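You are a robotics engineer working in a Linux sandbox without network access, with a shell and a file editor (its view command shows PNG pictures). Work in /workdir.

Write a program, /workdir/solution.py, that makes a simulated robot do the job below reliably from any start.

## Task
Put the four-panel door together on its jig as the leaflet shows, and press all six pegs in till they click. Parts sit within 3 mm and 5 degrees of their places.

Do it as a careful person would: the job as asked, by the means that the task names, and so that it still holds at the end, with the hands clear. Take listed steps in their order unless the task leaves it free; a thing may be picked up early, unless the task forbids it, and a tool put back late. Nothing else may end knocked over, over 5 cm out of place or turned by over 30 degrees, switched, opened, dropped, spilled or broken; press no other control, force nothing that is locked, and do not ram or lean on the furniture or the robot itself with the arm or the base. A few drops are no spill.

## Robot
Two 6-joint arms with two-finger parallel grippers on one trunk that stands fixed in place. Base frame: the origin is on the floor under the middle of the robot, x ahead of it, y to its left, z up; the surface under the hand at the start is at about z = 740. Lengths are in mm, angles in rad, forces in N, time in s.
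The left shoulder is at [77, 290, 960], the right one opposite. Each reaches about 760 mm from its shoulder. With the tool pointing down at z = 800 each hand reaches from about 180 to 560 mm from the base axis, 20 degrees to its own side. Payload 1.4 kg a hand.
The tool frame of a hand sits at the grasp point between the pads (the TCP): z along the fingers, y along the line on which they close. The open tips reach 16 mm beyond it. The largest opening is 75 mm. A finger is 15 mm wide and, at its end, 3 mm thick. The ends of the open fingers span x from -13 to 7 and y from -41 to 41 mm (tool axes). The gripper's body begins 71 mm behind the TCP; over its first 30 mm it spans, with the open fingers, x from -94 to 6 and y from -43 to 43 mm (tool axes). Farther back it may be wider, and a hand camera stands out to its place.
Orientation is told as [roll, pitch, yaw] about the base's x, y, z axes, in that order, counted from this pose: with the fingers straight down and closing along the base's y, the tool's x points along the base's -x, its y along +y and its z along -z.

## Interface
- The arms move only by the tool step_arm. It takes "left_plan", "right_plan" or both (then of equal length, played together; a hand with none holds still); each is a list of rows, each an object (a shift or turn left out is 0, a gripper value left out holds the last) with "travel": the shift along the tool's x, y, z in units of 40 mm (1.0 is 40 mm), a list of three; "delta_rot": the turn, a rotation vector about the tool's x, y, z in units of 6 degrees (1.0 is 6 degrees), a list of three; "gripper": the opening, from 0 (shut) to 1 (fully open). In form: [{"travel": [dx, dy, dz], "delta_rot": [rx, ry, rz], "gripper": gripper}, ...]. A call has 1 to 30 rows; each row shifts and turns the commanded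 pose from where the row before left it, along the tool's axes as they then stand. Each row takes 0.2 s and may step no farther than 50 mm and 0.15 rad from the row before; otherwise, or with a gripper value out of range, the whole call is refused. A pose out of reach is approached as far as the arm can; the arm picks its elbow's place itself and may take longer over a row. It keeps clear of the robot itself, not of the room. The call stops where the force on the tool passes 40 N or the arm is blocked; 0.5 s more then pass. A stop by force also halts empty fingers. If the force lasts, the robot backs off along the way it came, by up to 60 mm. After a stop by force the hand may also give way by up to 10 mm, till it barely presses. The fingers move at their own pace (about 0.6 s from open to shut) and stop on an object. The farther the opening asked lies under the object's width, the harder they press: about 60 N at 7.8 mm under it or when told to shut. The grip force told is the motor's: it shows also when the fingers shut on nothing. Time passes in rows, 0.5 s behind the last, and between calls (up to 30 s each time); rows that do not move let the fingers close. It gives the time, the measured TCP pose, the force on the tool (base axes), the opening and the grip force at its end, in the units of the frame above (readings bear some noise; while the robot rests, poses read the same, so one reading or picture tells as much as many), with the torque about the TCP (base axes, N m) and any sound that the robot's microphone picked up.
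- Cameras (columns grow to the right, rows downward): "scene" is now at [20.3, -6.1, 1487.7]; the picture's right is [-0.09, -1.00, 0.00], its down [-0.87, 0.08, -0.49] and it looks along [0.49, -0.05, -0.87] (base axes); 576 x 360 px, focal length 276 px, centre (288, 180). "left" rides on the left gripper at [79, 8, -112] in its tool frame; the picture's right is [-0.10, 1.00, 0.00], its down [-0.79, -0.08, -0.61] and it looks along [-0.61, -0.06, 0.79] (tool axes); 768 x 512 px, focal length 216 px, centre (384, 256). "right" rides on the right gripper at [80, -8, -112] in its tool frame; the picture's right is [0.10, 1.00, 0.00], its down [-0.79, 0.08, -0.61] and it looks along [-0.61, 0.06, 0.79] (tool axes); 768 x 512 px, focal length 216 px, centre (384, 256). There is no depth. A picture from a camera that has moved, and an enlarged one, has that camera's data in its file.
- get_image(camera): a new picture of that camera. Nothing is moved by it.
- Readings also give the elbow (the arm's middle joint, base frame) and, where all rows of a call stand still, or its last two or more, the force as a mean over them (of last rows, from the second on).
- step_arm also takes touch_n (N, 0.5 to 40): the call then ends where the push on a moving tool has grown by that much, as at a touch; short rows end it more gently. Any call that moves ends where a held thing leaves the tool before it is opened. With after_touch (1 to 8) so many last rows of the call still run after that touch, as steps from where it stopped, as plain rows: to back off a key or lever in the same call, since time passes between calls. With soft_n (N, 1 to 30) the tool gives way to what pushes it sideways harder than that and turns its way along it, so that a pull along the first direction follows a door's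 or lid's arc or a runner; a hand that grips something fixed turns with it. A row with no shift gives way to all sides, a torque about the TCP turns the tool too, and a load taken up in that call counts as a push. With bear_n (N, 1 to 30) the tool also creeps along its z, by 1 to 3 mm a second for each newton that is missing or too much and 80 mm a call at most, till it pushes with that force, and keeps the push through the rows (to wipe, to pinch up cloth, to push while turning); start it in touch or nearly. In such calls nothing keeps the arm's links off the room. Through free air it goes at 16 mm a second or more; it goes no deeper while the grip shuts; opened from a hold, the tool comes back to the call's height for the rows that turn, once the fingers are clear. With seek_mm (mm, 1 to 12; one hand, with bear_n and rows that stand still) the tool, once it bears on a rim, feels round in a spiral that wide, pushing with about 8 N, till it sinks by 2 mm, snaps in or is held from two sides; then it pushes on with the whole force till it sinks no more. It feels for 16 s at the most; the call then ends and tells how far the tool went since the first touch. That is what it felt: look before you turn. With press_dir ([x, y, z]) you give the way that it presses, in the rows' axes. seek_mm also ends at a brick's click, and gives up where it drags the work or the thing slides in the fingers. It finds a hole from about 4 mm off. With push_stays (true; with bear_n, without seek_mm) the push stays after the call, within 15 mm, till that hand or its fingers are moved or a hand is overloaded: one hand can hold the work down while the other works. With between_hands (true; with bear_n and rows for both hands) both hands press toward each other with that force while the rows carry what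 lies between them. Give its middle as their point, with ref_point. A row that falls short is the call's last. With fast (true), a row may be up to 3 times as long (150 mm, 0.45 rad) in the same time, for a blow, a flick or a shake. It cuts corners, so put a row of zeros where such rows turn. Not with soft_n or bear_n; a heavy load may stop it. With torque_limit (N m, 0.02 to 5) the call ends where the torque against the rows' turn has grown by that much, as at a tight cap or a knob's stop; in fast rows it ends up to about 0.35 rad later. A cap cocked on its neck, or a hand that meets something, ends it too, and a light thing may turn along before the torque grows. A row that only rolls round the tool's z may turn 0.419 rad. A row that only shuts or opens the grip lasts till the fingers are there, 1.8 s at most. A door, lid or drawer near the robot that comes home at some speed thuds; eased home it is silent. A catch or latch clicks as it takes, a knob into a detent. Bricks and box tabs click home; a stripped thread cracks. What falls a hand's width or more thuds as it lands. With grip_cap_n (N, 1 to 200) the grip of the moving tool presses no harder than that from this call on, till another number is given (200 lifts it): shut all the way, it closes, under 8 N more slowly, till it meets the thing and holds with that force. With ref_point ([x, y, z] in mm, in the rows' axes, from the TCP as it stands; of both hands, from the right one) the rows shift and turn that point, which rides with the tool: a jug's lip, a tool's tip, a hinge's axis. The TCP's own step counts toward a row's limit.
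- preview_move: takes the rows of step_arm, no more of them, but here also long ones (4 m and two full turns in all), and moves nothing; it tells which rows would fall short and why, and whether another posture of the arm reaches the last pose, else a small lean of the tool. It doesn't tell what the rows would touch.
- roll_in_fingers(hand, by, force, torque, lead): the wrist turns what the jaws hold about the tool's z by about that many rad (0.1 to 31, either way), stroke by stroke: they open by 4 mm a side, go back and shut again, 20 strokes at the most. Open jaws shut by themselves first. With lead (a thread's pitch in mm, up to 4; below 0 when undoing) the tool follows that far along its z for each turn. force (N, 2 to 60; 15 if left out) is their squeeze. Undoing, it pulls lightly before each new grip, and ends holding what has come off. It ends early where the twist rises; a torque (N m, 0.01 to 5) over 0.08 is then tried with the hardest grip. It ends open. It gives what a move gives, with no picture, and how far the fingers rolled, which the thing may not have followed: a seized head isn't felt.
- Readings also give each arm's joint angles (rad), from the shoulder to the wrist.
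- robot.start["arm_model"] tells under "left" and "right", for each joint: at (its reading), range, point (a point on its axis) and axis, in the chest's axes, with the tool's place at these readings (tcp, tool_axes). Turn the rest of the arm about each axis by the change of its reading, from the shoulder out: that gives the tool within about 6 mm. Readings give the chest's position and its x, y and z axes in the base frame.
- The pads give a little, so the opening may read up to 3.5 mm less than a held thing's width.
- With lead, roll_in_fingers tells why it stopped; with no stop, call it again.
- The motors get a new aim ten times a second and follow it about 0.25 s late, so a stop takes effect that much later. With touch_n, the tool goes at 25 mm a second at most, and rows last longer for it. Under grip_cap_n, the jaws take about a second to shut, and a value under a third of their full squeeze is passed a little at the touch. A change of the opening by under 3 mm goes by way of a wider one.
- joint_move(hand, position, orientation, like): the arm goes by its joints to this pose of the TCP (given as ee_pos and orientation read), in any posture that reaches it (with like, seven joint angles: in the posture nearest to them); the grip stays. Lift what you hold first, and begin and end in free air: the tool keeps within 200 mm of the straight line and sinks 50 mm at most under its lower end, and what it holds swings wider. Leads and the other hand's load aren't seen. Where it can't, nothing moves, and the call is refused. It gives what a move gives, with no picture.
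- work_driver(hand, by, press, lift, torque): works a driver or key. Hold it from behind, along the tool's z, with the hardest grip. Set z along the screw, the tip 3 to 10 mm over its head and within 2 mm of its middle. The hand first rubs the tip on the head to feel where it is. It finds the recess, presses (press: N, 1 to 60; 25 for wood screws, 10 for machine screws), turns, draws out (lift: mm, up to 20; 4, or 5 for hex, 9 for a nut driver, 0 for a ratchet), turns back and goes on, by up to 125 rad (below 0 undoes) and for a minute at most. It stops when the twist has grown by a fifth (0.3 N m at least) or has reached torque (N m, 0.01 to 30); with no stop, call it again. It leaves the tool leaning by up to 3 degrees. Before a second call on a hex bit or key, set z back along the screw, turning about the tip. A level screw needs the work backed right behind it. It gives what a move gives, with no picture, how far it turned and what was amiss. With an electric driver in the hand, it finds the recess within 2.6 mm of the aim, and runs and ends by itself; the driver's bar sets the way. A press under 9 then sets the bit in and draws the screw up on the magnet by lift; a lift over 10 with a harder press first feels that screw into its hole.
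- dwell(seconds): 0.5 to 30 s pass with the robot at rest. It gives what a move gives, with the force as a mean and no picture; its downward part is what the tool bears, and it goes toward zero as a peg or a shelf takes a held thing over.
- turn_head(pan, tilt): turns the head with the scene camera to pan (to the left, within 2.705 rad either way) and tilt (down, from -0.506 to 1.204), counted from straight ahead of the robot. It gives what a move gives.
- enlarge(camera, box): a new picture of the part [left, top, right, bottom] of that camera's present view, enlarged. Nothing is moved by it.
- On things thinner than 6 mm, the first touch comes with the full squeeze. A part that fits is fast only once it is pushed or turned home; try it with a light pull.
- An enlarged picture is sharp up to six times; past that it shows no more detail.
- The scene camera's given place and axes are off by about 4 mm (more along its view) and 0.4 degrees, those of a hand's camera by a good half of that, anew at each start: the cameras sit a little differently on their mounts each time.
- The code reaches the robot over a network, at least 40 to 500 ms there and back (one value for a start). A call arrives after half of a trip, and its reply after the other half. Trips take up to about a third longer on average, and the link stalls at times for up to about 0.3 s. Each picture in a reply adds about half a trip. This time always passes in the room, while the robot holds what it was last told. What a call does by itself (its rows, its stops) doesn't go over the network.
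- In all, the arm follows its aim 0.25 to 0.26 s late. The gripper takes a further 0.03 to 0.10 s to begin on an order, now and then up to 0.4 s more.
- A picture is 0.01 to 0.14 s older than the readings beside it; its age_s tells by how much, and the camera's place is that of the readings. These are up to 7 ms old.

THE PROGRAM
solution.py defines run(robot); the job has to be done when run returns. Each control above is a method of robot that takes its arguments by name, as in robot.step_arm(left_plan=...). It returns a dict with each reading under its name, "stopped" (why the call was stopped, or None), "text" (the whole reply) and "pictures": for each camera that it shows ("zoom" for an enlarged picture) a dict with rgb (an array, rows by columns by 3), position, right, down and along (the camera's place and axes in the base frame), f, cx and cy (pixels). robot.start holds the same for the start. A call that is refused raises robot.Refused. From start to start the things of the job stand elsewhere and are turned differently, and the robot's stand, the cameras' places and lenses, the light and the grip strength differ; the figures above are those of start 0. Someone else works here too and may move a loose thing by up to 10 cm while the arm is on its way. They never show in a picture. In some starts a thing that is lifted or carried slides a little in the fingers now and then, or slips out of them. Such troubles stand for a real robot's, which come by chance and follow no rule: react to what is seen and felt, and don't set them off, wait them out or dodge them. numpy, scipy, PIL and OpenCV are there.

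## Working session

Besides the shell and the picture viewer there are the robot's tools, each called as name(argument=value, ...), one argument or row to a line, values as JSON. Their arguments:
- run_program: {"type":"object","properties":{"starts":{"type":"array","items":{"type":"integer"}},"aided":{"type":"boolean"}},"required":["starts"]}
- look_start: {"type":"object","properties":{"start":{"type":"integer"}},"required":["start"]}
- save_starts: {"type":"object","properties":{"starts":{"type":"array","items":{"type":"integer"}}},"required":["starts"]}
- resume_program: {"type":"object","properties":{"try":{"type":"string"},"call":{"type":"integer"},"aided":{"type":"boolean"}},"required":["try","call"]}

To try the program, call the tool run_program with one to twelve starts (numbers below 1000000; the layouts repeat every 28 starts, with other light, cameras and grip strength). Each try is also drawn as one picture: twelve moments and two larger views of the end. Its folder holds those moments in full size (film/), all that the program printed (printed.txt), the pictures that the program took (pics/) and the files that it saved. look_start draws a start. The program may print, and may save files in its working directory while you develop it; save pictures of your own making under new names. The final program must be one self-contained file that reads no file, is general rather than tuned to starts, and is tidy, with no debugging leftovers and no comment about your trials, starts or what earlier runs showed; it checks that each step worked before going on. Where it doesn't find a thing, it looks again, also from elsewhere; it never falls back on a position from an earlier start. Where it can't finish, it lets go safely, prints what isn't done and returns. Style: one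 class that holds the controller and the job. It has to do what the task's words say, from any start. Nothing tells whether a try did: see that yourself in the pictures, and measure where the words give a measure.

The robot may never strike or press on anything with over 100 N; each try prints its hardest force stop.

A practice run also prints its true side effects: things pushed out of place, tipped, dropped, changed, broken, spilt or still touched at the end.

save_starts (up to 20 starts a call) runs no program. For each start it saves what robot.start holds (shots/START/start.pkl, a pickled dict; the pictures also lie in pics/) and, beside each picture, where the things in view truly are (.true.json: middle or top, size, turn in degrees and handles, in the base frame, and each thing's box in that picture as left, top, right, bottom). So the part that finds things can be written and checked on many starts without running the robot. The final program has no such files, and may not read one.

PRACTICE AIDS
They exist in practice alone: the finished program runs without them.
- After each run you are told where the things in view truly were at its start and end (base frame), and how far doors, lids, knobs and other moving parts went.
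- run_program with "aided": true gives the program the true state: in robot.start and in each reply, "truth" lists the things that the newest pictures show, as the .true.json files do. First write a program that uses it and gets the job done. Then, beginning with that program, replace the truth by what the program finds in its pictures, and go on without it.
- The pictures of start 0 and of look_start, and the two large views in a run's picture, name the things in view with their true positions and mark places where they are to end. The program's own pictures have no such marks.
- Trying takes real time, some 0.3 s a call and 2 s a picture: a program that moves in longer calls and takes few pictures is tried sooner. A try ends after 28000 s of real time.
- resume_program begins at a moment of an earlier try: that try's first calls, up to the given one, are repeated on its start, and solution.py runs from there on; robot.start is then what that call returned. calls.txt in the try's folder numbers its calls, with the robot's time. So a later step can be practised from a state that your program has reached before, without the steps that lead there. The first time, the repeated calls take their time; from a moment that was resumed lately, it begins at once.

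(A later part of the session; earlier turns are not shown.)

```bash
cd /workdir && cat src/20_vision.py src/50_look.py
```

```text
    # ---------------------------------------------------------------- fitting pictures

    @staticmethod
    def camera_pose(picture):
        T = np.eye(4)
        T[:3, :3] = Rotation.from_matrix(
            np.stack([picture[k] for k in ("right", "down", "along")], 1)).as_matrix()
        T[:3, 3] = picture["position"]
        return T

    @staticmethod
    def project(picture, camera, points):
        p = (np.asarray(points, float) - camera[:3, 3]) @ camera[:3, :3]
        return p[..., :2] / np.maximum(p[..., 2:], 1) * picture["f"] + (picture["cx"], picture["cy"])

    @staticmethod
    def rays(picture, camera, pixels):
        d = (np.asarray(pixels, float) - (picture["cx"], picture["cy"])) / picture["f"]
        return np.concatenate([d, np.ones_like(d[..., :1])], -1) @ camera[:3, :3].T

    @staticmethod
    def sample(image, pixels):
        """Image values at pixel positions of any array shape."""
        at = (np.asarray(pixels) - .5).astype(np.float32).reshape(-1, 2)
        grid = np.resize(at, (len(at) // 1024 + 1, 1024, 2))
        out = cv2.remap(image, grid, None, cv2.INTER_LINEAR, borderMode=cv2.BORDER_REPLICATE)
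        return out.reshape(-1, *image.shape[2:])[:len(at)].reshape(*np.shape(pixels)[:-1], *image.shape[2:])

    @staticmethod
    def chroma(rgb):
        log = np.log(np.maximum(rgb, 0) + 2)
        return np.stack([log[..., 0] - log[..., 1], log[..., 2] - log[..., 1], log[..., 1]], -1)

    @staticmethod
    def mismatch(colour, material):
        """Squared distance of a chroma from a material's."""
        return (((colour[..., :2] - COLOUR[material, :2]) / SPREAD[material]) ** 2).sum(-1)

    def colour_cast(self, rgb):
        """Channel gains that bring the table, the largest greenish area, to its own colour."""
        colour = self.chroma(cv2.blur(rgb, (5, 5)).astype(np.float32))[::3, ::3].reshape(-1, 3)
        colour = colour[(colour[:, 2] > 4.0) & (colour[:, 2] < 5.45)]
        green = colour[(colour[:, 0] + .6 * colour[:, 1] < -.09) & (colour[:, 0] < .06)]
        a, b = np.median(green[:, :2], 0) - COLOUR[TABLE, :2] if len(green) > 100 else (0, 0)
        return np.exp([-a, 0, -b]).astype(np.float32)

    @staticmethod
    def cast(origin, directions, things):
        """Depth, material, face normal and owner of what each ray meets first."""
        with np.errstate(divide="ignore", invalid="ignore"):
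            depth = np.where(directions[:, 2] < 0, (TABLE_Z - origin[2]) / directions[:, 2], 1e5)
            material, owner = np.full(len(depth), TABLE), np.full(len(depth), -1)
            normal = np.tile([0., 0, 1], (len(depth), 1))
            along = unit(directions)
            for index, thing in enumerate(things):
                form = SHAPES[thing.kind]
                corners = apply(thing.pose, form.corners) - origin
                middle = corners.mean(0)
                size = ((corners - middle) ** 2).sum(1).max()
                near = np.flatnonzero(middle @ middle - (along @ middle) ** 2 < size)
                for plane, stuff in zip(form.planes @ inv(thing.pose), form.materials):
                    rate = directions[near] @ plane[:, :3].T
                    t = -(plane[:, :3] @ origin + plane[:, 3]) / rate
                    entries = np.where(rate < 0, t, -np.inf)
                    enter, leave = entries.max(1), np.where(rate >= 0, t, np.inf).min(1)
                    hit = (enter < leave) & (enter > 0) & (enter < depth[near])
                    at = near[hit]
                    depth[at], material[at], owner[at] = enter[hit], stuff, index
                    normal[at] = unit(plane[entries[hit].argmax(1), :3])
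        return depth, material, normal, owner

    @staticmethod
    def peg_outline(peg, eye):
        """Points and directions along both sides of a peg and round its ends."""
        axis, rows = peg.pose[:3, 2], []
        sides = [(h, a) for h in np.arange(4, PEG_LENGTH - 3, 1.3) for a in (0, np.pi)]
        ends = [(h, sign * a) for h, sign in ((PEG_ROUND, -1), (PEG_LENGTH - PEG_ROUND, 1)) for a in np.linspace(.5, 2.64, 11)]
        for height, angle in sides + ends:
            view = unit(peg.pose[:3, 3] + axis * height - eye)
            side = unit(np.cross(axis, view))
            out = side * np.cos(angle) + np.cross(view, side) * np.sin(angle)
            rim = unit(out - axis * (out @ axis)) * (PEG_RADIUS - PEG_ROUND) + out * PEG_ROUND
            rows.append(np.r_[peg.pose[:3, 3] + axis * height + rim, np.cross(view, out)])
        return np.array(rows)

    def expected_edges(self, picture, camera, things, tracked):
        """The edge points of the tracked things that should show, and what lies on either side."""
        eye, rows = camera[:3, 3], []
        for index, thing in enumerate(things):
            if not any(thing is t for t in tracked):
                continue
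            form, R = SHAPES[thing.kind], thing.pose[:3, :3]
            if thing.kind == "peg":
                outline = self.peg_outline(thing, eye)
                rows.append(np.c_[outline, np.tile([index, PEG], (len(outline), 1))])
                continue
            view = apply(inv(thing.pose), eye) - form.edges[:, :3]
            facing = ((view * form.edges[:, 6:9]).sum(1) > 0) | ((view * form.edges[:, 9:]).sum(1) > 0)
            for part, inner in ((form.edges[facing], -1), (form.rims, HOLE)):
                rows.append(np.c_[apply(thing.pose, part[:, :3]), part[:, 3:6] @ R.T,
                                  np.tile([index, inner], (len(part), 1))])
        rows = np.vstack(rows)
        pixel = self.project(picture, camera, rows[:, :3])
        depth = (rows[:, :3] - eye) @ camera[:3, 2]
        size = np.array(picture["rgb"].shape[1::-1])
        keep = (depth > 30) & (pixel > 5).all(1) & (pixel < size - 5).all(1)
        rows, pixel, depth = rows[keep], pixel[keep], depth[keep]
        point, owner, inner = rows[:, :3], rows[:, 6].astype(int), rows[:, 7].astype(int)
        along = self.project(picture, camera, point + .1 * rows[:, 3:6]) - pixel
        across = unit(along)[:, ::-1] * (1, -1)
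        step = (.5 * picture["f"] / depth)[:, None] * across
        hits = [self.cast(eye, self.rays(picture, camera, pixel + s * step), things) for s in (-1, 1)]
        (d0, m0, n0, o0), (d1, m1, n1, o1) = hits
        own0, own1 = (o0 == owner) & (abs(d0 - depth) < 4), (o1 == owner) & (abs(d1 - depth) < 4)
        shows = (own0 | own1) & (np.minimum(d0, d1) > depth - 3)
        shows = np.where(inner == PEG, np.minimum(d0, d1) > depth - 4.5, shows)
        m0, m1 = np.where(inner == PEG, PEG, m0), np.where(inner == HOLE, HOLE, m1)
        m0, m1 = np.where(inner == HOLE, WOOD, m0), np.where((inner == HOLE) & ~own0, WOOD, m1)
        slope = n1[:, 2] - n0[:, 2]
        keep = shows & (m0 != GRIPPER) & (m1 != GRIPPER) & ((m0 != m1) | (abs(slope) > .5))
        keep &= (np.linalg.norm(along, axis=1) * depth / picture["f"] > .03) & (np.maximum(d0, d1) < 3e3)
        keep &= (m0 != m1) | (m0 == WOOD) | (m0 == ORANGE) | (m0 == RACK)
        step_up = COLOUR[m1, 2] - COLOUR[m0, 2] + .45 * slope
        return SimpleNamespace(point=point[keep], pixel=pixel[keep], across=across[keep], owner=owner[keep],
                               before=m0[keep], after=m1[keep], step=step_up[keep])

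    def match_edges(self, picture, edges, reach):
        """Offset of each expected edge along its normal, and the trust in it."""
        pitch = max(1.0, reach / 10)
        image = cv2.GaussianBlur(picture["image"], (0, 0), .7 * pitch)
        offsets = np.arange(-round(reach / pitch) - 4, round(reach / pitch) + 5) * pitch
        line = edges.pixel[:, None] + offsets[None, :, None] * edges.across[:, None]
        aside = edges.across[:, None, ::-1] * (1, -1) * 1.3 * pitch
        profile = sum(self.sample(image, line + k * aside) for k in (-1, 0, 1)) / 3
        opponent = profile @ np.array([[.33, 2.5, 0], [.34, -2.5, -1.5], [.33, 0, 1.5]], np.float32)
        slope = np.linalg.norm(opponent[:, 4:-2] - opponent[:, 2:-4], axis=-1)
        left, peak, right = slope[:, :-2], slope[:, 1:-1], slope[:, 2:]
        before = self.chroma(profile[:, :-8] + profile[:, 1:-7] + profile[:, 2:-6])
        after = self.chroma(profile[:, 6:-2] + profile[:, 7:-1] + profile[:, 8:])
        crease = (edges.before == edges.after)[:, None]
        rise = after[..., 2] - before[..., 2]
        cost = self.mismatch(before, edges.before[:, None]) + self.mismatch(after, edges.after[:, None])
        shade = ((rise - edges.step[:, None]) / .35) ** 2
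        cost += 20 * (crease & (rise * np.sign(edges.step[:, None]) < .07))
        contrast = peak / (profile[:, 4:-4].mean(-1) + 15)
        score = 2 * np.log(contrast + 1e-3) - (cost + shade) / 2 - 1.5 * (offsets[4:-4] / reach) ** 2
        score[(peak < left) | (peak < right)] = -1e3
        best = np.arange(len(score)), score.argmax(1)
        bend = np.minimum(left[best] + right[best] - 2 * peak[best], -1e-3)
        offset = offsets[4:-4][best[1]] + pitch * np.clip((left[best] - right[best]) / (2 * bend), -.5, .5)
        trust = np.clip(contrast[best] / .15 - .25, 0, 1) * np.clip((16 - cost[best] - np.minimum(shade[best], 4)) / 8, 0, 1)
        return offset, trust * (score[best] > -100) * np.where(crease[:, 0], .5, 1)

    def likeness(self, picture, blur):
        """One map for each material: how much each pixel looks like it."""
        colour = self.chroma(cv2.GaussianBlur(picture["image"], (0, 0), 1.0))
        maps = np.stack([np.exp(-self.mismatch(colour, m) / 2 - ((colour[..., 2] - 4.9 - COLOUR[m, 2]) / .45) ** 2 / 2)
                         / SPREAD[m].prod() for m in range(len(COLOUR))], -1)
        maps[..., HOLE] = 0
        maps[..., WOOD] += maps[..., FENCE]
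        maps[..., FENCE] = 0
        maps /= maps.sum(-1, keepdims=True) + .5
        maps[..., FENCE] = maps[..., WOOD]
        return cv2.GaussianBlur(maps.astype(np.float32), (0, 0), blur)

    def aim_roughly(self, picture, camera, things, tracked, pivot, span):
        """Turn the camera about the pivot, up to span rad, till the outlines fall into place."""
        edges = self.expected_edges(picture, camera, things, tracked)
        pick = np.flatnonzero((edges.before != edges.after) & (edges.after != HOLE))
        if len(pick) < 20:
            return camera
        pick = pick[::len(pick) // 300 + 1]
        point, across = edges.point[pick], edges.across[pick]
        for width, blur in ((span, 2.5), (span / 4, 1.5)):
            maps = self.likeness(picture, blur)
            height, length = maps.shape[:2]
            steps = np.linspace(-width, width, 15)
            turns = np.array(list(itertools.product(steps, steps, steps[1::2])))
            local = np.einsum("kji,nj->kni", Rotation.from_rotvec(turns).as_matrix(), point - pivot) + pivot
            pixel, score = self.project(picture, camera, local), 0
            for side, own, other in ((-1, edges.before, edges.after), (1, edges.after, edges.before)):
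                at = np.clip(pixel + side * 1.6 * blur * across, 0, (length - 1, height - 1)).astype(int)
                score += (maps[at[..., 1], at[..., 0], own[pick]] - maps[at[..., 1], at[..., 0], other[pick]]).mean(1)
            best = turns[np.argmax(score - .03 * ((turns / span) ** 2).sum(1))]
            camera = pose(pivot, best) @ pose(-pivot) @ camera
        return camera

    def fit(self, pictures, camera, doubt, things, tracked, reaches=(12, 6, 3, 2)):
        """Refine the camera and the tracked things; each gets the share of its edges that was found.

        doubt is a square root of the camera's covariance (mm and rad, base axes). A thing's own doubt
        is in its own axes, or None where it is known. Things that ride on the hand follow the camera.
        """
        free = [t for t in tracked if t.doubt is not None]
        scale = block_diag(doubt, *[t.doubt for t in free])
        total, H = np.zeros(len(scale)), np.eye(len(scale))
        for reach in reaches:
            found = []
            for picture in pictures:
                edges = self.expected_edges(picture, camera, things, tracked)
                if len(edges.point):
                    span = reach * max(1, picture.get("zoom", 1) ** .7)
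                    offset, edges.trust = self.match_edges(picture, edges, span)
                    edges.target = (edges.pixel * edges.across).sum(1) + offset
                    edges.local = np.array([apply(inv(t.pose), edges.point) for t in things])[
                        edges.owner, np.arange(len(offset))]
                    edges.picture, edges.noise = picture, span / reach * .5
                    found.append(edges)
            if not found:
                break
            for tight in (.7, .5, .35, .3):
                H, g = np.eye(len(scale)), -total
                for edges in found:
                    J, edges.error = self.edge_errors(edges, camera, things, free)
                    weight = edges.trust / (1 + (edges.error / (2 * edges.noise * reach * tight)) ** 2) ** 2
                    J = J @ scale
                    H += J.T @ (J * weight[:, None]) / (2 * edges.noise) ** 2
                    g -= J.T @ (weight * edges.error) / (2 * edges.noise) ** 2
                step = np.linalg.solve(H, g)
                total, change = total + step, scale @ step
                shift = moved(camera, change[:6]) @ inv(camera)
                camera = shift @ camera
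                for k, thing in enumerate(free, 1):
                    thing.pose = thing.pose @ pose(change[6 * k:6 * k + 3], change[6 * k + 3:6 * k + 6])
                for thing in things:
                    if thing.rides:
                        thing.pose = shift @ thing.pose
        spread = np.sqrt(np.diag(scale @ np.linalg.solve(H, scale.T)))
        for k, thing in enumerate(free, 1):
            thing.spread = spread[6 * k:6 * k + 6]
        for index, thing in enumerate(things):
            good = [((abs(e.error) < 2.5 * e.noise) & (e.trust > .2))[(e.owner == index) & (e.before != e.after)]
                    for e in found]
            thing.shown, thing.found = sum(len(k) for k in good), sum(int(k.sum()) for k in good)
        return SimpleNamespace(camera=camera, spread=spread[:6], edges=found)

    def edge_errors(self, edges, camera, things, free):
        """Distances of the model's edge points from the picture's edges, and their derivatives."""
        poses = np.array([t.pose for t in things])[edges.owner]
        arm = np.einsum("nij,nj->ni", poses[:, :3, :3], edges.local) + poses[:, :3, 3] - camera[:3, 3]
        p = arm @ camera[:3, :3]
        lateral = (edges.across * p[:, :2]).sum(1) / p[:, 2]
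        picture = edges.picture
        error = lateral * picture["f"] + edges.across @ (picture["cx"], picture["cy"]) - edges.target
        pull = (np.c_[edges.across, -lateral] * picture["f"] / p[:, 2:]) @ camera[:3, :3].T
        J = np.zeros((len(arm), 6 + 6 * len(free)))
        still = ~np.array([t.rides for t in things])[edges.owner]
        J[:, :6] = -np.c_[pull, np.cross(arm, pull)] * still[:, None]
        for k, thing in enumerate(free, 1):
            own = edges.owner == next(i for i, t in enumerate(things) if t is thing)
            push = pull[own] @ thing.pose[:3, :3]
            J[own, 6 * k:6 * k + 6] = np.c_[push, np.cross(edges.local[own], push)]
        return J, error

    # ---------------------------------------------------------------- looking

    def picture(self, name, whole=None, camera=None, around=None, zoom=1):
        """A new picture, or an enlarged one of the part of a whole picture around a point."""
        if whole is None:
            picture = dict(self.robot.get_image(camera=name)["pictures"][name])
        else:
            size = np.array(whole["rgb"].shape[1::-1])
            corner = np.clip(self.project(whole, camera, around) - size / zoom / 2, 0, size - size / zoom)
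            reply = self.robot.enlarge(camera=name, box=np.r_[corner, corner + size / zoom].tolist())
            picture = dict(reply["pictures"]["zoom"], zoom=zoom)
        picture["image"] = picture["rgb"].astype(np.float32) * self.gains[name]
        return picture

    def eye_from_fingertips(self, arm):
        """Where the hand's camera sits on the tool, by how it sees the open fingertips; None if unclear."""
        picture = self.picture(arm.name, self.robot.start["pictures"][arm.name], arm.mount, (6, 0, 10), 4)
        ys, zs = np.arange(-11, 11, .15), np.arange(2, 30, .15)
        A, b = np.zeros((3, 3)), np.zeros(3)
        for side in (-1, 1):
            tip = np.array([6.2, side * (arm.width / 2 + 1.65), 15.3])
            grid = np.stack(np.broadcast_arrays(tip[0], tip[1] + ys[None], zs[:, None]), -1)
            patch = self.sample(picture["image"], self.project(picture, arm.mount, grid))
            patch = cv2.GaussianBlur(patch, (0, 0), 1.5).mean(-1)
            ground, finger = np.median(patch[-20:]), np.percentile(patch[:20], 8)
            labels = cv2.connectedComponents((patch < (ground + finger) / 2).astype(np.uint8))[1]
            if finger > .8 * ground or not labels[0].any():
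                return None
            rows, columns = np.nonzero(labels == np.bincount(labels[0][labels[0] > 0]).argmax())
            end = rows > rows.max() - 12
            if not 120 < end.sum() < 360 or rows.max() > len(zs) - 20:
                return None
            ray = unit((tip[0], tip[1] + ys[columns[end]].mean(), zs[np.sort(rows)[-8]]) - arm.mount[:3, 3])
            A += np.eye(3) - np.outer(ray, ray)
            b += tip - ray * (ray @ tip)
        eye = np.linalg.solve(A, b)
        return eye if np.linalg.norm(eye - arm.mount[:3, 3]) < 10 else None

    def calibrate(self, arm):
        """Place the hand's camera, from two views of the fingertips that agree."""
        eyes = []
        for k in range(8):
            self.travel(arm, pose((200 + 30 * (k % 2), -arm.side * (300 + 25 * k), 980)) @ DOWN, grip=75)
            eye = self.eye_from_fingertips(arm)
            if eye is not None:
                alike = [other for other in eyes if np.linalg.norm(other - eye) < .8]
                eyes.append(eye)
                if alike:
                    eyes = [eye, alike[0]]
                    break
        self.trace("eyes", k, np.array(eyes).reshape(-1, 3) - arm.mount[:3, 3])
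        if eyes:
            arm.mount[:3, 3] = np.median(eyes, 0)
        self.park(arm)

    @staticmethod
    def hand(arm, tool, rides=True):
        """The fingers and the gripper's body, which hide part of every view."""
        jaw = pose((0, arm.width / 2, 0))
        return [thing("finger", tool @ jaw, rides=rides), thing("palm", tool, rides=rides),
                thing("finger", tool @ np.diag([1.0, -1, 1, 1]) @ jaw, rides=rides)]

    @staticmethod
    def doubt_of(t):
        """How a thing that is looked for may have moved."""
        if t.kind == "peg":
            return PINCHED if t.rides else STANDS
        return HELD if t.rides else SWINGS if t.kind == "rail" and t.placed else TOUCHED

    def look(self, arm, targets=(), around=None, zoom=3, learn=True):
        """Locate the hand, what it holds and the things near it. Returns the TCP's pose, or None."""
        error, covariance = self.hand_error(arm, arm.read)
        tool = moved(arm.read, error)
        lever = np.eye(6)
        lever[:3, 3:] = np.cross(tool[:3, :3] @ arm.mount[:3, 3], np.eye(3))
        doubt = lever @ np.linalg.cholesky(covariance + np.diag([1, 1, 1, .004, .004, .004]) ** 2)
        if arm.held:
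            arm.held.pose = tool @ arm.grasp
        pictures = [self.picture(arm.name)]
        if around is not None:
            pictures.append(self.picture(arm.name, pictures[0], tool @ arm.mount, around, zoom))
        near = [t for t in self.things if np.linalg.norm(t.pose[:2, 3] - tool[:2, 3]) < (420 if t.doubt is None else 300)]
        before = [(t.pose, t.doubt) for t in near]
        rough = np.sqrt(covariance.diagonal()[3:].max())
        for span in (0, .05) if rough < .015 else (.14 if rough > .03 else .05,):
            camera = tool @ arm.mount
            for t, (T, own) in zip(near, before):
                sought = any(t is k for k in targets) or t.rides and t.kind != "peg"
                t.pose, t.doubt = T, self.doubt_of(t) if sought else None if t.rides else own
            scene = near + self.hand(arm, tool)
            if span:
                camera = self.aim_roughly(pictures[0], camera, scene, [t for t in near if not t.rides], tool[:3, 3], span)
                for t in scene:
                    t.pose = camera @ inv(tool @ arm.mount) @ t.pose if t.rides else t.pose
            result = self.fit(pictures, camera, doubt * (2 if span else 1), scene, near,
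                              (12, 8, 5, 3, 2) if span else (12, 6, 3, 2) if targets else (7, 4, 2))
            sure = [t for t in near if t.found > .38 * t.shown and not t.rides]
            worked = sum(t.found for t in sure) > max(40, .35 * sum(t.shown for t in near if not t.rides))
            if worked and all(self.seen(t) or t.shown < 20 for t in targets):
                break
        self.trace("look", arm, pictures, result, near, worked, twist(tool, result.camera @ inv(arm.mount)))
        for t, (T, own) in zip(near, before):
            wanted = t.rides or any(t is k for k in targets)
            wanted |= not t.placed and np.linalg.norm(T[:2, 3] - tool[:2, 3]) < 170
            t.pose, t.doubt = t.pose if worked and wanted and self.seen(t) else T, own
        if not worked:
            return None
        tool = result.camera @ inv(arm.mount)
        if arm.held:
            arm.grasp = inv(tool) @ arm.held.pose if self.seen(arm.held) else arm.grasp
            arm.held.pose = tool @ arm.grasp
        if learn:
            arm.looks.append(self.error_basis(arm, arm.read, arm.travelled))
            arm.looks[-1].error = twist(arm.read, tool)
        return tool

    @staticmethod
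    def seen(t):
        """Whether the last fit found a thing where it was looked for."""
        return t.found >= 10 and t.found > .5 * t.shown
```

```bash
cd /workdir && cat src/55_survey.py src/60_plan.py
```

```text
    # ---------------------------------------------------------------- finding things

    @staticmethod
    def distance(kind, points):
        """Signed distance of points, in a thing's own axes, from its blocks."""
        planes, points = SHAPES[kind].planes, np.asarray(points)
        depths = planes[..., :3] @ points.reshape(-1, 3).T + planes[..., 3:]
        return depths.max(1).min(0).reshape(points.shape[:-1])

    def footprint(self, t, level=9):
        """Distance of each cell of the table's map from a thing."""
        local = apply(inv(t.pose), TABLE_MAP)
        local[..., 2] = level
        near = np.hypot(local[..., 0], local[..., 1]) < SHAPES[t.kind].radius + 40
        away = np.full(near.shape, 40.0)
        away[near] = self.distance(t.kind, local[near])
        return away

    def map_table(self):
        """Enlarged pictures from the head, and how much each cell of the table's map looks like each material."""
        whole = self.picture("scene")
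        camera = self.camera_pose(whole)
        tiles = [self.picture("scene", whole, camera, (x, y, TABLE_Z), 3)
                 for x, side in ((640, 480), (310, 440)) for y in (-side, 0, side)]
        for picture in [whole] + tiles:
            pixel = self.project(picture, camera, TABLE_MAP)
            inside = ((pixel > 2) & (pixel < np.array(picture["rgb"].shape[1::-1]) - 2)).all(-1)
            seen = self.sample(cv2.GaussianBlur(picture["image"], (0, 0), .7), pixel)
            image = seen if picture is whole else np.where(inside[..., None], seen, image)
        colour = self.chroma(image)
        image *= np.exp(4.9 - np.median(colour[..., 2][self.mismatch(colour, TABLE) < 2]))
        return SimpleNamespace(tiles=tiles, camera=camera, image=image, maps=self.likeness({"image": image}, .3))

    def matches(self, kind, layers, yaws):
        """For each cell, how well a thing of this kind fits there, and at which yaw.

        Each layer is a map with the band of distances from the thing in which it should be high.
        """
        reach = int(SHAPES[kind].radius / CELL) + 8
        steps = np.arange(-reach, reach + 1) * CELL
        scores = []
        for yaw in yaws:
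            score = 0
            for layer, level, low, high in layers:
                cells = np.stack(np.broadcast_arrays(steps[:, None], steps[None], level), -1)
                away = self.distance(kind, apply(flat(0, 0, 0, -yaw), cells))
                band = ((away > low) & (away < high)).astype(np.float32)
                score = score + cv2.filter2D(layer, -1, band / band.sum(), borderType=cv2.BORDER_CONSTANT)
            scores.append(score / len(layers))
        return np.max(scores, 0), np.asarray(yaws)[np.argmax(scores, 0)]

    def match_at(self, kind, score, yaw, doubt):
        cell = np.unravel_index(score.argmax(), score.shape)
        return thing(kind, flat(*TABLE_MAP[cell][:2], TABLE_Z, yaw[cell]), doubt)

    def find_fixtures(self, view):
        """The jig, the rack and the pegs that stand in it; None unless they show clearly."""
        table, dark = view.maps[..., TABLE], view.maps[..., [MAT, RACK, PEG]].sum(-1)
        wood = view.maps[..., WOOD]
        score, yaw = self.matches("jig", [(dark + wood, 4, -np.inf, 0), (wood, 12, -np.inf, 0), (table, 4, 4, 14)],
                                  np.arange(-.6, .61, .05))
        jig = self.match_at("jig", score, yaw, TOUCHED)
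        outside = self.footprint(jig, 4) > 6
        score, yaw = self.matches("rack", [(dark * outside, 9, -np.inf, 0), (table, 9, 7, 13)], np.arange(0, np.pi, .06))
        rack = self.match_at("rack", score, yaw, TOUCHED)
        self.fit(view.tiles, view.camera, np.zeros((6, 6)), [jig, rack], [jig, rack], (5, 3, 2))
        if not (self.seen(jig) and self.seen(rack)):
            return None
        jig.doubt, rack.doubt = None, RESTING
        pegs = [thing("peg", rack.pose @ flat((k - 2.5) * RACK_PITCH, 0, 4), STANDS / 2) for k in range(6)]
        return [jig, rack] + pegs

    def find_parts(self, view, fixed, wanted):
        """The loose parts that show on the map, at most so many of each kind."""
        free = np.min([self.footprint(t) for t in fixed if t.kind != "peg"], 0) > 4
        board = self.footprint(self.jig, 4) < 8
        ground = view.maps[..., TABLE] + view.maps[..., MAT] * board
        wood = view.maps[..., WOOD] + view.maps[..., RACK] * ~board
        scores = {kind: self.matches(kind, [((view.maps[..., ORANGE] if kind == "panel" else wood) * free, 9, -np.inf, 1),
                                            (np.maximum(ground, .7 * ~free), 9, 8, 14)], np.arange(0, np.pi, np.pi / 48))
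                  for kind in wanted if wanted[kind]}
        parts = []
        for _ in range(2 * sum(wanted.values())):
            kinds = [kind for kind in scores if sum(t.kind == kind for t in parts) < wanted[kind]]
            kind = max(kinds, key=lambda kind: scores[kind][0].max(), default=None)
            if kind is None or scores[kind][0].max() < .65:
                break
            part = self.match_at(kind, *scores[kind], TOUCHED)
            if self.distance("jig", apply(inv(self.jig.pose) @ part.pose, (0, 0, 4))) < 0:
                part.pose[2, 3] += BOARD
            self.fit(view.tiles, view.camera, np.zeros((6, 6)), fixed + parts + [part], [part], (5, 3, 2))
            self.trace("found", part, round(float(scores[kind][0].max()), 2), part.found, part.shown)
            taken = self.footprint(part) < 8
            for other in scores if self.seen(part) else [kind]:
                scores[other][0][taken] = 0
            if self.seen(part):
                part.doubt = RESTING
                parts.append(part)
        return parts

    def face_stile(self, view, stile):
        """Turn the stile's axes so that its holes, and so its groove, are at +x."""
        spots = np.array([(x, k * RAIL_PITCH + y, THICK) for x in (5.7, 7.7, 9.7) for y in (-2, 0, 2) for k in (-1, 0, 1)])
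        shade = [0, 0]
        for tile in view.tiles:
            pixels = self.project(tile, view.camera, apply(stile.pose, [spots, spots * (-1, 1, 1)]))
            inside = ((pixels > 2) & (pixels < np.array(tile["rgb"].shape[1::-1]) - 2)).all((0, 2))
            shade += (self.sample(tile["image"], pixels).mean(-1) * inside).sum(1)
        if shade[1] < shade[0]:
            stile.pose = stile.pose @ flat(0, 0, 0, np.pi)

    def map_clutter(self, view):
        """Signed distance of each cell from whatever else stands about, and from the table's edge."""
        odd = self.mismatch(self.chroma(cv2.blur(view.image, (3, 3))), TABLE) > 2.5
        known = [self.footprint(t, 4 if t.kind == "jig" else 9) for t in self.things if not t.rides]
        odd &= (np.min(known, 0) > 16) & (TABLE_MAP[..., 0] > 300)
        odd = cv2.morphologyEx(odd.astype(np.uint8), cv2.MORPH_CLOSE, np.ones((3, 3)))
        _, labels, stats, _ = cv2.connectedComponentsWithStats(cv2.morphologyEx(odd, cv2.MORPH_OPEN, np.ones((4, 4))))
        odd = ((stats[labels, cv2.CC_STAT_AREA] * CELL ** 2 > 3000) & (labels > 0)).astype(np.uint8)
        return CELL * (cv2.distanceTransform(1 - odd, cv2.DIST_L2, 5) - cv2.distanceTransform(odd, cv2.DIST_L2, 5))

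    def survey(self):
        """Look over the table, with the arms out of the way, for every part that isn't on the jig yet."""
        for arm in self.arms.values():
            if not arm.parked:
                self.park(arm)
        self.note(self.robot.turn_head(pan=.12 * np.sin(2 * self.surveys), tilt=1.0 - .06 * np.sin(1.3 * self.surveys)))
        self.surveys += 1
        view = self.map_table()
        if not self.things:
            self.things = self.find_fixtures(view) or []
            if not self.things:
                raise Setback("the jig and the peg rack can't be made out")
            self.jig = self.things[0]
        fixed = [t for t in self.things if t.placed or t.rides or t.kind not in GRASPS]
        known = [t for t in self.things if not t.placed and not t.rides and t.kind in GRASPS]
        wanted = {kind: sum(slot[0] == kind for slot in SLOTS) - sum(t.kind == kind for t in fixed) for kind in GRASPS}
        parts = self.find_parts(view, [t for t in fixed if not t.rides], wanted)
        for k, part in enumerate(parts):
            same = [t for t in known if t.kind == part.kind and np.linalg.norm(t.pose[:3, 3] - part.pose[:3, 3]) < 6
                    and abs(np.sin(yaw_of(t.pose) - yaw_of(part.pose))) < .06]
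            if same:
                parts[k], same[0].groove = same[0], None
            elif part.kind == "stile":
                self.face_stile(view, part)
        self.things = fixed + parts
        self.clutter = self.map_clutter(view)

    def read_grooves(self, arm, rail, tool, end):
        """Tell from the notches beside one of its tenons which sides of a rail are grooved; None if unclear."""
        camera = tool @ arm.mount
        picture = self.picture(arm.name, self.robot.start["pictures"][arm.name], camera, apply(rail.pose, (end * 55, 0, 9)), 5)
        ys, zs = np.arange(12.2, 16.1, .25), np.arange(15.5, 2, -.25)
        notches = []
        for side in (1, -1):
            face = np.stack(np.broadcast_arrays(end * 54.6, side * ys[None], zs[:, None]), -1)
            patch = self.sample(picture["image"], self.project(picture, camera, apply(rail.pose, face)))
            shade = np.log(patch.reshape(len(zs), 2, -1, 3).mean(2) + 3)
            steps = shade[:-3] - shade[3:]
            notches.append(float(abs(2 * steps[4:-4] - steps[:-8] - steps[8:]).max()))
        self.trace("grooves", np.round(notches, 2).tolist())
        if max(notches) < .5 or any(.3 < notch < .5 for notch in notches):
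            return None
        return int(notches[0] > .4) - int(notches[1] > .4)

    def inspect(self, rail):
        """Look at a rail's ends from close by till it is clear which of its sides are grooved."""
        views = [(end, offset, tilt) for end in (1, -1) for offset in (45, 20, 70) for tilt in np.arange(0, .75, .1)]
        poses = np.array([grasp_pose(end * offset, 0, np.pi * (end > 0), tilt, 26) for end, offset, tilt in views])
        beyond = np.array([abs(apply(T, self.arms["left"].mount[:3, 3])[0]) for T in poses])
        room = np.array([self.room(arm, rail.pose @ poses) for arm in self.arms.values()])
        cost = abs(beyond - 150) / 20 + .15 / np.clip(room, .01, .3) + [(2 * (tilt - .3)) ** 2 for _, _, tilt in views]
        cost[(room < .05) | (self.clearance(rail.pose @ poses, 54, rail) < 6)] = np.inf
        for _ in range(4):
            side, k = np.unravel_index(cost.argmin(), cost.shape)
            if not np.isfinite(cost[side, k]):
                break
            arm = self.arms[HANDS[side]]
            tool = self.approach(arm, rail, poses[k], 54, (45, 0))
            rail.groove = self.read_grooves(arm, rail, tool, views[k][0])
            if rail.groove is not None:
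                return
            cost[side] += [3 * (end == views[k][0]) for end, _, _ in views]
            cost[side, k] = np.inf
        raise Setback("a rail's grooves can't be made out")

    # ---------------------------------------------------------------- planning

    def room(self, arm, poses):
        """How far the joints stay from their limits at true TCP poses."""
        return self.joints(arm, poses, self.joints(arm, self.tool(arm))[0] - arm.q)[1]

    def gaps(self, points, ignore=None):
        """Distance of points from the things on the table. Clutter is taken to rise from its rim."""
        gap = self.sample(self.clutter, (points - TABLE_MAP[0, 0])[..., 1::-1] / CELL + .5)
        gap = np.minimum(np.maximum(gap, .8 * gap + .6 * (points[..., 2] - TABLE_Z - 20)), 30)
        low = points[..., 2] < TABLE_Z + 70
        for t in self.things:
            kind = "room for a peg" if t.kind == "peg" else t.kind
            reach = SHAPES[kind].radius + 30
            near = low & (abs(points[..., 1] - t.pose[1, 3]) < reach) & (abs(points[..., 0] - t.pose[0, 3]) < reach)
            if t is not ignore and not t.rides and near.any():
                gap[near] = np.minimum(gap[near], self.distance(kind, apply(inv(t.pose), points[near])))
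        return gap

    def clearance(self, poses, opening, ignore=None, off_table=True, held=np.zeros((0, 3))):
        """The least room round the hand and points of what it holds. All but its body may be let near the table."""
        if not len(poses):
            return np.zeros(0)
        jaw = FINGER + (0, opening / 2, 0)
        points = np.tensordot(poses[:, :3, :3], np.vstack([held, jaw, jaw * (1, -1, 1), BODY]), (2, 1)).swapaxes(1, 2)
        points = points + poses[:, None, :3, 3]
        height = points[..., 2] - TABLE_Z
        height[:, :-len(BODY)] += 0 if off_table else 20
        gap = np.minimum(self.gaps(points, ignore), height)
        gap[:, -len(BODY):] -= 8
        return gap.min(1)

    def grasp_costs(self, part, places, spare=SPARE_OPENING):
        """For each arm and grasp, the cost of holding the part at all these places; inf where it can't."""
        ways = GRASPS[part.kind]
        poses = np.array(places)[:, None] @ ways.poses
        room = np.array([self.room(arm, poses).min(0) for arm in self.arms.values()])
        gap, reached = np.zeros(len(ways.cost)), room.max(0) > .05
        if reached.any():
            gap[reached] = np.min([self.clearance(T[reached], ways.width + spare, part) for T in poses], 0)
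        cost = ways.cost + .15 / np.clip(room, .01, .3) + 4 / np.clip(gap, 1, 6)
        return np.where((room > .05) & (gap > 2.5), cost, np.inf)

    @staticmethod
    def turns_for(part, y):
        """The turns, 0 or half round, in which a part may go into its place."""
        if part.kind == "stile":
            return [0]
        if part.kind == "rail":
            return [turn for turn, side in ((0, 1), (np.pi, -1)) if part.groove == -side * np.sign(y)]
        return [0, np.pi]

    def slot_costs(self, part, slots):
        """The cost of each arm and grasp for sliding a part in, by its place and its turn."""
        span = {"rail": (-100, -56), "stile": (-158, -147), "panel": (-171, -112), "muntin": (-150, -92)}[part.kind]
        unfit = np.where(GRASPS[part.kind].rakes, np.inf, 0)
        return {(slot, turn): unfit + self.grasp_costs(part, [self.jig.pose @ flat(x, slot[2], BOARD, turn) for x in span], 6)
                for slot in slots for turn in self.turns_for(part, slot[2])}

    def free_spots(self, part):
        """Poses on the open table, before the robot, where a part can be passed on or gripped anew."""
        size = SHAPES[part.kind].corners[:, :2].max(0) + 10
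        outline = np.array([(x, y, 9, 1) for x, y in itertools.product(*(np.linspace(-s, s, int(s / 8) + 2) for s in size))])
        x, y, yaw = np.meshgrid(range(260, 581, 40), range(-560, 561, 40), np.arange(12) * np.pi / 6)
        spots = flats(x, y, TABLE_Z, yaw).reshape(-1, 4, 4)
        points = (spots @ outline.T).swapaxes(1, 2)[..., :3]
        return spots[(self.gaps(points, part).min(1) > 12) & (points[..., 0].min(1) > 215)]

    def route(self, part, there):
        """The cheapest way of a part to a place, given the costs there, or to a spot where it is put down first."""
        arms, ways = list(self.arms.values()), GRASPS[part.kind].poses
        here = self.grasp_costs(part, [part.pose])
        routes = [(here + cost, None, slot, turn) for (slot, turn), cost in there.items()]
        if there and np.isfinite(here.min()) and min(r[0].min() for r in routes) > 7:
            onward = np.min(list(there.values()), 0)
            spots = self.free_spots(part)
            reach = np.array([self.room(arm, spots[:, None] @ ways) for arm in arms]).swapaxes(0, 1)
            reach = np.where(reach > .05, .15 / np.clip(reach, .01, .3), np.inf)
            rough = (here + reach).min((1, 2)) + (onward + reach).min((1, 2))
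            for spot in spots[np.argsort(rough + np.hypot(spots[:, 0, 3] - 350, spots[:, 1, 3]) / 400)[:20]]:
                cost = self.grasp_costs(part, [spot])
                routes.append((here + cost + (cost + onward).min() + 2, spot, None, 0))
        cost, spot, slot, turn = min(routes, key=lambda r: r[0].min(), default=(here + np.inf, None, None, 0))
        arm, way = np.unravel_index(cost.argmin(), cost.shape)
        return SimpleNamespace(part=part, cost=cost.min(), arm=arms[arm], grasp=ways[way], spot=spot, slot=slot, turn=turn)
```

```bash
cd /workdir && cat src/70_handle.py
```

```text
    # ---------------------------------------------------------------- handling parts

    def use(self, arm):
        """Clear the way for an arm."""
        for other in self.arms.values():
            if other is not arm and not other.parked:
                self.park(other)

    def loose(self, kind):
        return [t for t in self.things if t.kind == kind and not t.placed]

    def sight(self, arm, part, **options):
        """Look at a part that has to be in view."""
        tool = self.look(arm, [part], **options)
        if tool is None or not self.seen(part):
            raise Setback("the %s isn't where it was" % part.kind)
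        return tool

    def approach(self, arm, part, place, opening, heights):
        """Come down toward a TCP pose given in a part's axes, looking at the part from each height."""
        planned = part.pose
        self.use(arm)
        self.travel(arm, self.above(arm, part.pose @ place, heights[0]), grip=opening)
        self.sight(arm, part)
        self.glide(arm, self.above(arm, part.pose @ place, heights[1]))
        tool = self.sight(arm, part)
        if np.linalg.norm(twist(planned, part.pose) * LEVER) > 14:
            raise Setback("the %s lies differently" % part.kind)
        return tool

    def pick(self, arm, part, grasp):
        """Grip a part and measure how it sits in the fingers."""
        width = GRASPS[part.kind].width
        self.approach(arm, part, grasp, width + SPARE_OPENING, (65, 22))
        self.glide(arm, part.pose @ grasp, stride=10)
        self.settle(arm, part.pose @ grasp, 1.5, 3)
        self.set_grip(arm, 0, grip_cap_n=60 if np.linalg.norm(grasp[:2, 3]) > 100 else 20)
        if not -4.5 < arm.width - width < 2.5:
            raise Setback("the fingers missed the %s" % part.kind)
        self.look(arm, [part])
        arm.held, part.rides, arm.grasp = part, True, inv(self.tool(arm)) @ part.pose

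    def let_go(self, arm, level, spare):
        """Open the fingers from a part that rests at this height, and rise."""
        part, tool = arm.held, self.tool(arm)
        T = tool @ arm.grasp
        self.set_grip(arm, arm.width + spare)
        part.pose, part.rides, arm.held = flat(*T[:2, 3], level, yaw_of(T)), False, None
        self.glide(arm, self.above(arm, tool, 30), stride=10, free=False)

    def put_down(self, arm, spot):
        part = arm.held
        self.use(arm)
        self.travel(arm, self.above(arm, spot @ inv(arm.grasp), 25))
        self.look(arm)
        self.glide(arm, moved(spot, [0, 0, -2]) @ inv(arm.grasp), stride=8, free=False)
        self.let_go(arm, spot[2, 3], SPARE_OPENING)
        self.look(arm, [part])

    def bring(self, kind, uses):
        """Pick up a part, by way of the table if need be. Returns the arm and the place that the part is for.

        uses tells for a part what each arm and grasp costs at each place.
        """
        for _ in range(9):
            costs = [(self.grasp_costs(part, [part.pose]).min(), part) for part in self.loose(kind)]
            handy = [part for cost, part in sorted(costs, key=lambda pair: pair[0]) if np.isfinite(cost)]
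            far = [part for cost, part in costs if not np.isfinite(cost)]
            if kind == "rail" and handy and handy[0].groove is None:
                self.inspect(handy[0])
                continue
            routes = (self.route(part, uses(part)) for part in handy)
            route = next((route for route in routes if np.isfinite(route.cost)), None)
            if route is None and not far:
                raise Setback("no fitting %s can be found and gripped" % kind)
            if route is None:
                self.fetch(min(far, key=lambda part: part.pose[0, 3]))
                continue
            self.trace("route", route.slot, route.cost, route.arm.name, route.part.pose[:2, 3], route.grasp[:3, 3], route.grasp[:3, 2],
                       route.spot is not None and (route.spot[:2, 3], yaw_of(route.spot)))
            arm, part = route.arm, route.part
            self.pick(arm, part, route.grasp)
            if route.spot is None:
                arm.grasp = arm.grasp @ flat(0, 0, 0, route.turn)
                part.groove = part.groove and part.groove * round(np.cos(route.turn))
                return arm, route.slot
            self.put_down(arm, route.spot)
        raise Setback("the %s can't be gripped the right way" % kind)

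    def held_at(self, arm, lead, x, y, yaw=0, z=-2):
        """The TCP's pose with the point lead ahead of the held part's middle at (x, y) on the jig; yaw in degrees."""
        return self.jig.pose @ flat(x, y, BOARD + z, np.radians(yaw)) @ flat(-lead, 0) @ inv(arm.grasp)

    def on_jig(self, part, point=(0, 0, 0)):
        return apply(inv(self.jig.pose) @ part.pose, point)

    def rails(self):
        """The rails on the jig, from right to left."""
        return sorted((t for t in self.things if t.kind == "rail" and t.placed), key=lambda t: self.on_jig(t)[1])

    def stile(self):
        return next(t for t in self.things if t.kind == "stile")

    def enter_rail(self, arm, slot):
        """Put one corner of the tenon into the mortise, bring it to that side, then straighten and push."""
        part, (_, home, y) = arm.held, slot

        def goal(x, aside, yaw=0, z=-2):
            return self.held_at(arm, RAIL_END, x, y + aside, yaw, z)

        self.travel(arm, goal(-24, 3, 8, 28))
        self.look(arm)
        for low in (-2, -4, -2, -6):
            self.glide(arm, goal(-22, 3, 8, 7))
            self.look(arm)
            self.glide(arm, goal(-17, 3, 8, low - 3), stride=5, free=False)
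            self.glide(arm, goal(8, 3, 8, low), stride=4, free=False)
            self.glide(arm, goal(8, -6, 8, low), goal(12, -5, 2, low), goal(18, -3), goal(27, 0), stride=3, free=False)
            self.look(arm, learn=False)
            self.trace("rail", part)
            if self.on_jig(part)[0] > home - 2:
                self.glide(arm, goal(22, 0, -np.sign(y), -1), stride=3, free=False)
                self.let_go(arm, TABLE_Z + BOARD, 12)
                return
            self.glide(arm, goal(-15, 0, 0, 0), stride=6, free=False)
        raise Setback("the rail's tenon doesn't go in")

    def enter_between_rails(self, arm, slot):
        """Lead a panel or muntin in between the rails' tenons, outer corner first, and on into the grooves."""
        part, side = arm.held, int(np.sign(slot[2]))
        lead, rails = 27.3 if part.kind == "panel" else 4.6, [self.rails()[k] for k in (1, 1 + side)]

        def goal(x, y, yaw=0, z=0):
            return self.held_at(arm, lead, x, y, -side * yaw, z)

        self.travel(arm, goal(-146, slot[2], 6, 28))
        self.look(arm, rails)
        for low in (0, -2, -4, -6):
            self.glide(arm, goal(-145, slot[2], 6, 7))
            self.look(arm, rails)
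            inner, outer = (self.on_jig(rail, (-RAIL_END, 0, 0)) for rail in rails)
            play = side * (outer[1] - inner[1]) - 2 * (TENON_SIDE + TONGUE_SIDE)
            first = outer[1] - side * (TENON_SIDE + TONGUE_SIDE + max(3, play / 2))
            middle = inner[1] + side * (TENON_SIDE + TONGUE_SIDE + max(2, play / 2))
            x = max(inner[0], outer[0])
            self.trace("play", inner, outer, play)
            self.glide(arm, goal(x - 11, first, 6, low - 1.5), stride=5, free=False)
            self.glide(arm, goal(x + 1, first, 6, low), goal(x + 1, middle + side, 6, low), goal(x + 10, middle, 0, low - 1.5),
                       goal(-84, (2 * middle + slot[2]) / 3, 0, low - 1.5), stride=3, free=False)
            self.look(arm, rails, learn=False)
            self.trace("entered", part, *rails)
            if self.on_jig(part, (lead, 0, 0))[0] > -98:
                self.let_go(arm, TABLE_Z + BOARD, 8)
                return
            self.glide(arm, goal(-143, middle, 0, 0), stride=6, free=False)
        raise Setback("the %s doesn't go in between the rails" % part.kind)

    def enter_stile(self, arm, slot):
        """Lead the stile aslant onto the three tenons, one after the other. Each that is in follows it sideways."""
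        part, rails = arm.held, self.rails()
        side = 1 if inv(arm.grasp)[1, 3] > 0 else -1
        tips = [self.on_jig(rail, (-RAIL_END, 0, 0)) for rail in rails]

        def goal(k, depth, aside, slant, z=-.5):
            T = flat(tips[k + 1][0] + depth, tips[k + 1][1] + aside, BOARD + z, side * np.radians(slant))
            return self.jig.pose @ T @ flat(-17, -k * RAIL_PITCH) @ inv(arm.grasp)

        def mortise(k):
            return self.on_jig(part, (17, k * RAIL_PITCH, 0)) - tips[k + 1]

        self.travel(arm, goal(-side, -8, 0, 4, 25))
        self.look(arm)
        self.glide(arm, goal(-side, -6, 0, 4, 6))
        self.look(arm)
        self.glide(arm, goal(-side, -6, 0, 4, -1.5), stride=5, free=False)
        for k, slant, deep, last in ((-side, 4, 11.5, 4), (0, 3.6, 10.5, 3.2), (side, 2.4, 11.5, 0)):
            offset = 0
            for aside in (0, 0, .8, -.8, 0, 1.6, -1.6, .8, -.8, 2.4, -2.4):
                for _ in range(4):
                    self.glide(arm, goal(k, 3.5, aside + offset, slant), stride=2, free=False)
                    self.look(arm, learn=False)
                    miss = mortise(k)[1] - aside
                    self.trace("  at", k, aside, offset, mortise(k), part)
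                    if abs(miss) < .5:
                        break
                    offset -= .8 * miss
                self.glide(arm, goal(k, deep, aside + offset, last), stride=2, free=False)
                self.look(arm, learn=False)
                self.trace("tapped", k, mortise(k), part)
                if mortise(k)[0] > 7.6:
                    break
            else:
                raise Setback("the stile doesn't go onto the tenons")
        self.let_go(arm, TABLE_Z + BOARD, 6)

    def overlook(self, targets, x=-95, y=0):
        """Look at things on the jig from above a point of it; from elsewhere too if they don't show."""
        ways = [(arm, self.jig.pose @ grasp_pose(x, y, yaw, tilt, 70), abs(yaw) + 2 * abs(tilt - .2) + 3 * arm.parked)
                for arm in self.arms.values() for yaw in (0, -.5, .5) for tilt in (.2, .4, .6)]
        ways.sort(key=lambda way: way[2] + .15 / np.clip(self.room(*way[:2]), 1e-3, .3))
        for arm, goal, _ in ways[:3]:
            self.use(arm)
            self.travel(arm, goal, grip=75)
            if self.look(arm, targets) is not None and all(self.seen(t) for t in targets):
                return
        raise Setback("the door can't be made out")

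    def push(self, start, end, targets, missing=None):
        """Move the shut fingertips over the board from start to end, both on the jig, and lift them again.

        With missing, a function that tells how far the work has yet to go, they creep on till it is there.
        """
        start, end = np.array(start, float), np.array(end, float)
        ahead = unit(end - start)
        ways = [(arm, np.arctan2(ahead[1], ahead[0]) + turn, tilt) for arm in self.arms.values()
                for turn in (np.pi / 2, -np.pi / 2) for tilt in np.arange(-.3, .65, .1)]

        def tips(way, at, z=0):
            T = grasp_pose(0, 0, *way[1:], 4 + z)
            return self.jig.pose @ moved(T, np.r_[at - apply(T, (0, 0, 12))[:2], BOARD])

        def cost(way):
            room = self.room(way[0], np.array([tips(way, start), tips(way, end)])).min()
            gap = self.clearance(tips(way, start)[None], 0)[0]
            return .15 / np.clip(room, 1e-3, .3) + 4 / np.clip(gap, .1, 6) + 4 * (way[2] - .2) ** 2 + 2 * way[0].parked

        way = min(ways, key=cost)
        arm = way[0]
        self.trace("push", arm.name, way[1:], cost(way))
        self.use(arm)
        self.travel(arm, tips(way, start, 22), grip=0)
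        self.look(arm, targets)
        self.glide(arm, tips(way, start), stride=10)
        self.glide(arm, tips(way, end), stride=4, free=False)
        for _ in range(10 if missing else 0):
            self.look(arm, targets, learn=False)
            self.trace("creep", end, missing(), *targets)
            if missing() < .4 or not all(self.seen(t) for t in targets):
                break
            end = end + ahead * np.clip(.7 * missing(), .8, 1.5)
            self.glide(arm, tips(way, end), free=False)
        self.glide(arm, tips(way, end - 12 * ahead), tips(way, end - 12 * ahead, 35), stride=10, free=False)
        return arm

    def seat(self, part):
        """Push a part along the jig till it sits in its place."""
        _, home, y = part.placed
        rear = SHAPES[part.kind].corners[:, 0].max() + 3
        spots = (-90, 90) if part.kind == "stile" else (0,)
        for extra in (8, 12, 16, 22, None):
            backs = [self.on_jig(part, (0, spot, 0)) for spot in spots]
            short = [home - back[0] for back in backs]
            if max(short) < (1 if part.kind in ("stile", "rail") else 2):
                return
            if extra is None:
                raise Setback("the %s doesn't go home" % part.kind)
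            x, aside, _ = backs[np.argmax(short)] if min(short) < 1 else self.on_jig(part)
            before = part.pose
            arm = self.push((x - rear - 8, aside), (home - rear + extra, aside), [part])
            for part.pose in (self.jig.pose @ flat(home, y, BOARD), before):
                if self.look(arm, [part] + self.rails()) is not None and self.seen(part):
                    break
            else:
                self.overlook([part], home, y)
            self.trace("pushed", part, *self.rails())

    def close_rails(self):
        """Push the end rails in against the panels, so that the three tenons stand as the stile's mortises do."""
        rails = self.rails()
        self.overlook(rails)
        for side in (1, -1):
            rail = rails[1 + side]
            splay = side * (self.on_jig(rail, (-RAIL_END, 0, 0)) - self.on_jig(rails[1], (-RAIL_END, 0, 0)))[1] - RAIL_PITCH
            self.trace("splay", side, splay, *rails)
            if splay > 1.5:
                self.push((-98, self.on_jig(rail, (-42, 0, 0))[1] + side * 28), (-98, side * (RAIL_PITCH + 16.6)), [rail])
                self.overlook(rails)

    def square(self, within):
        """Push the loose stile along itself till the door is square within so many mm."""
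        stile = self.stile()
        for _ in range(4):
            self.overlook([stile], -110)
            x, y, _ = self.on_jig(stile)
            self.trace("square", stile)
            if abs(y) < within:
                return
            side = np.sign(y)
            self.push((x, y + side * 141), (x, y + side * 133), [stile], lambda: side * self.on_jig(stile)[1])
        if abs(y) > 2:
            raise Setback("the door stays out of square")
```

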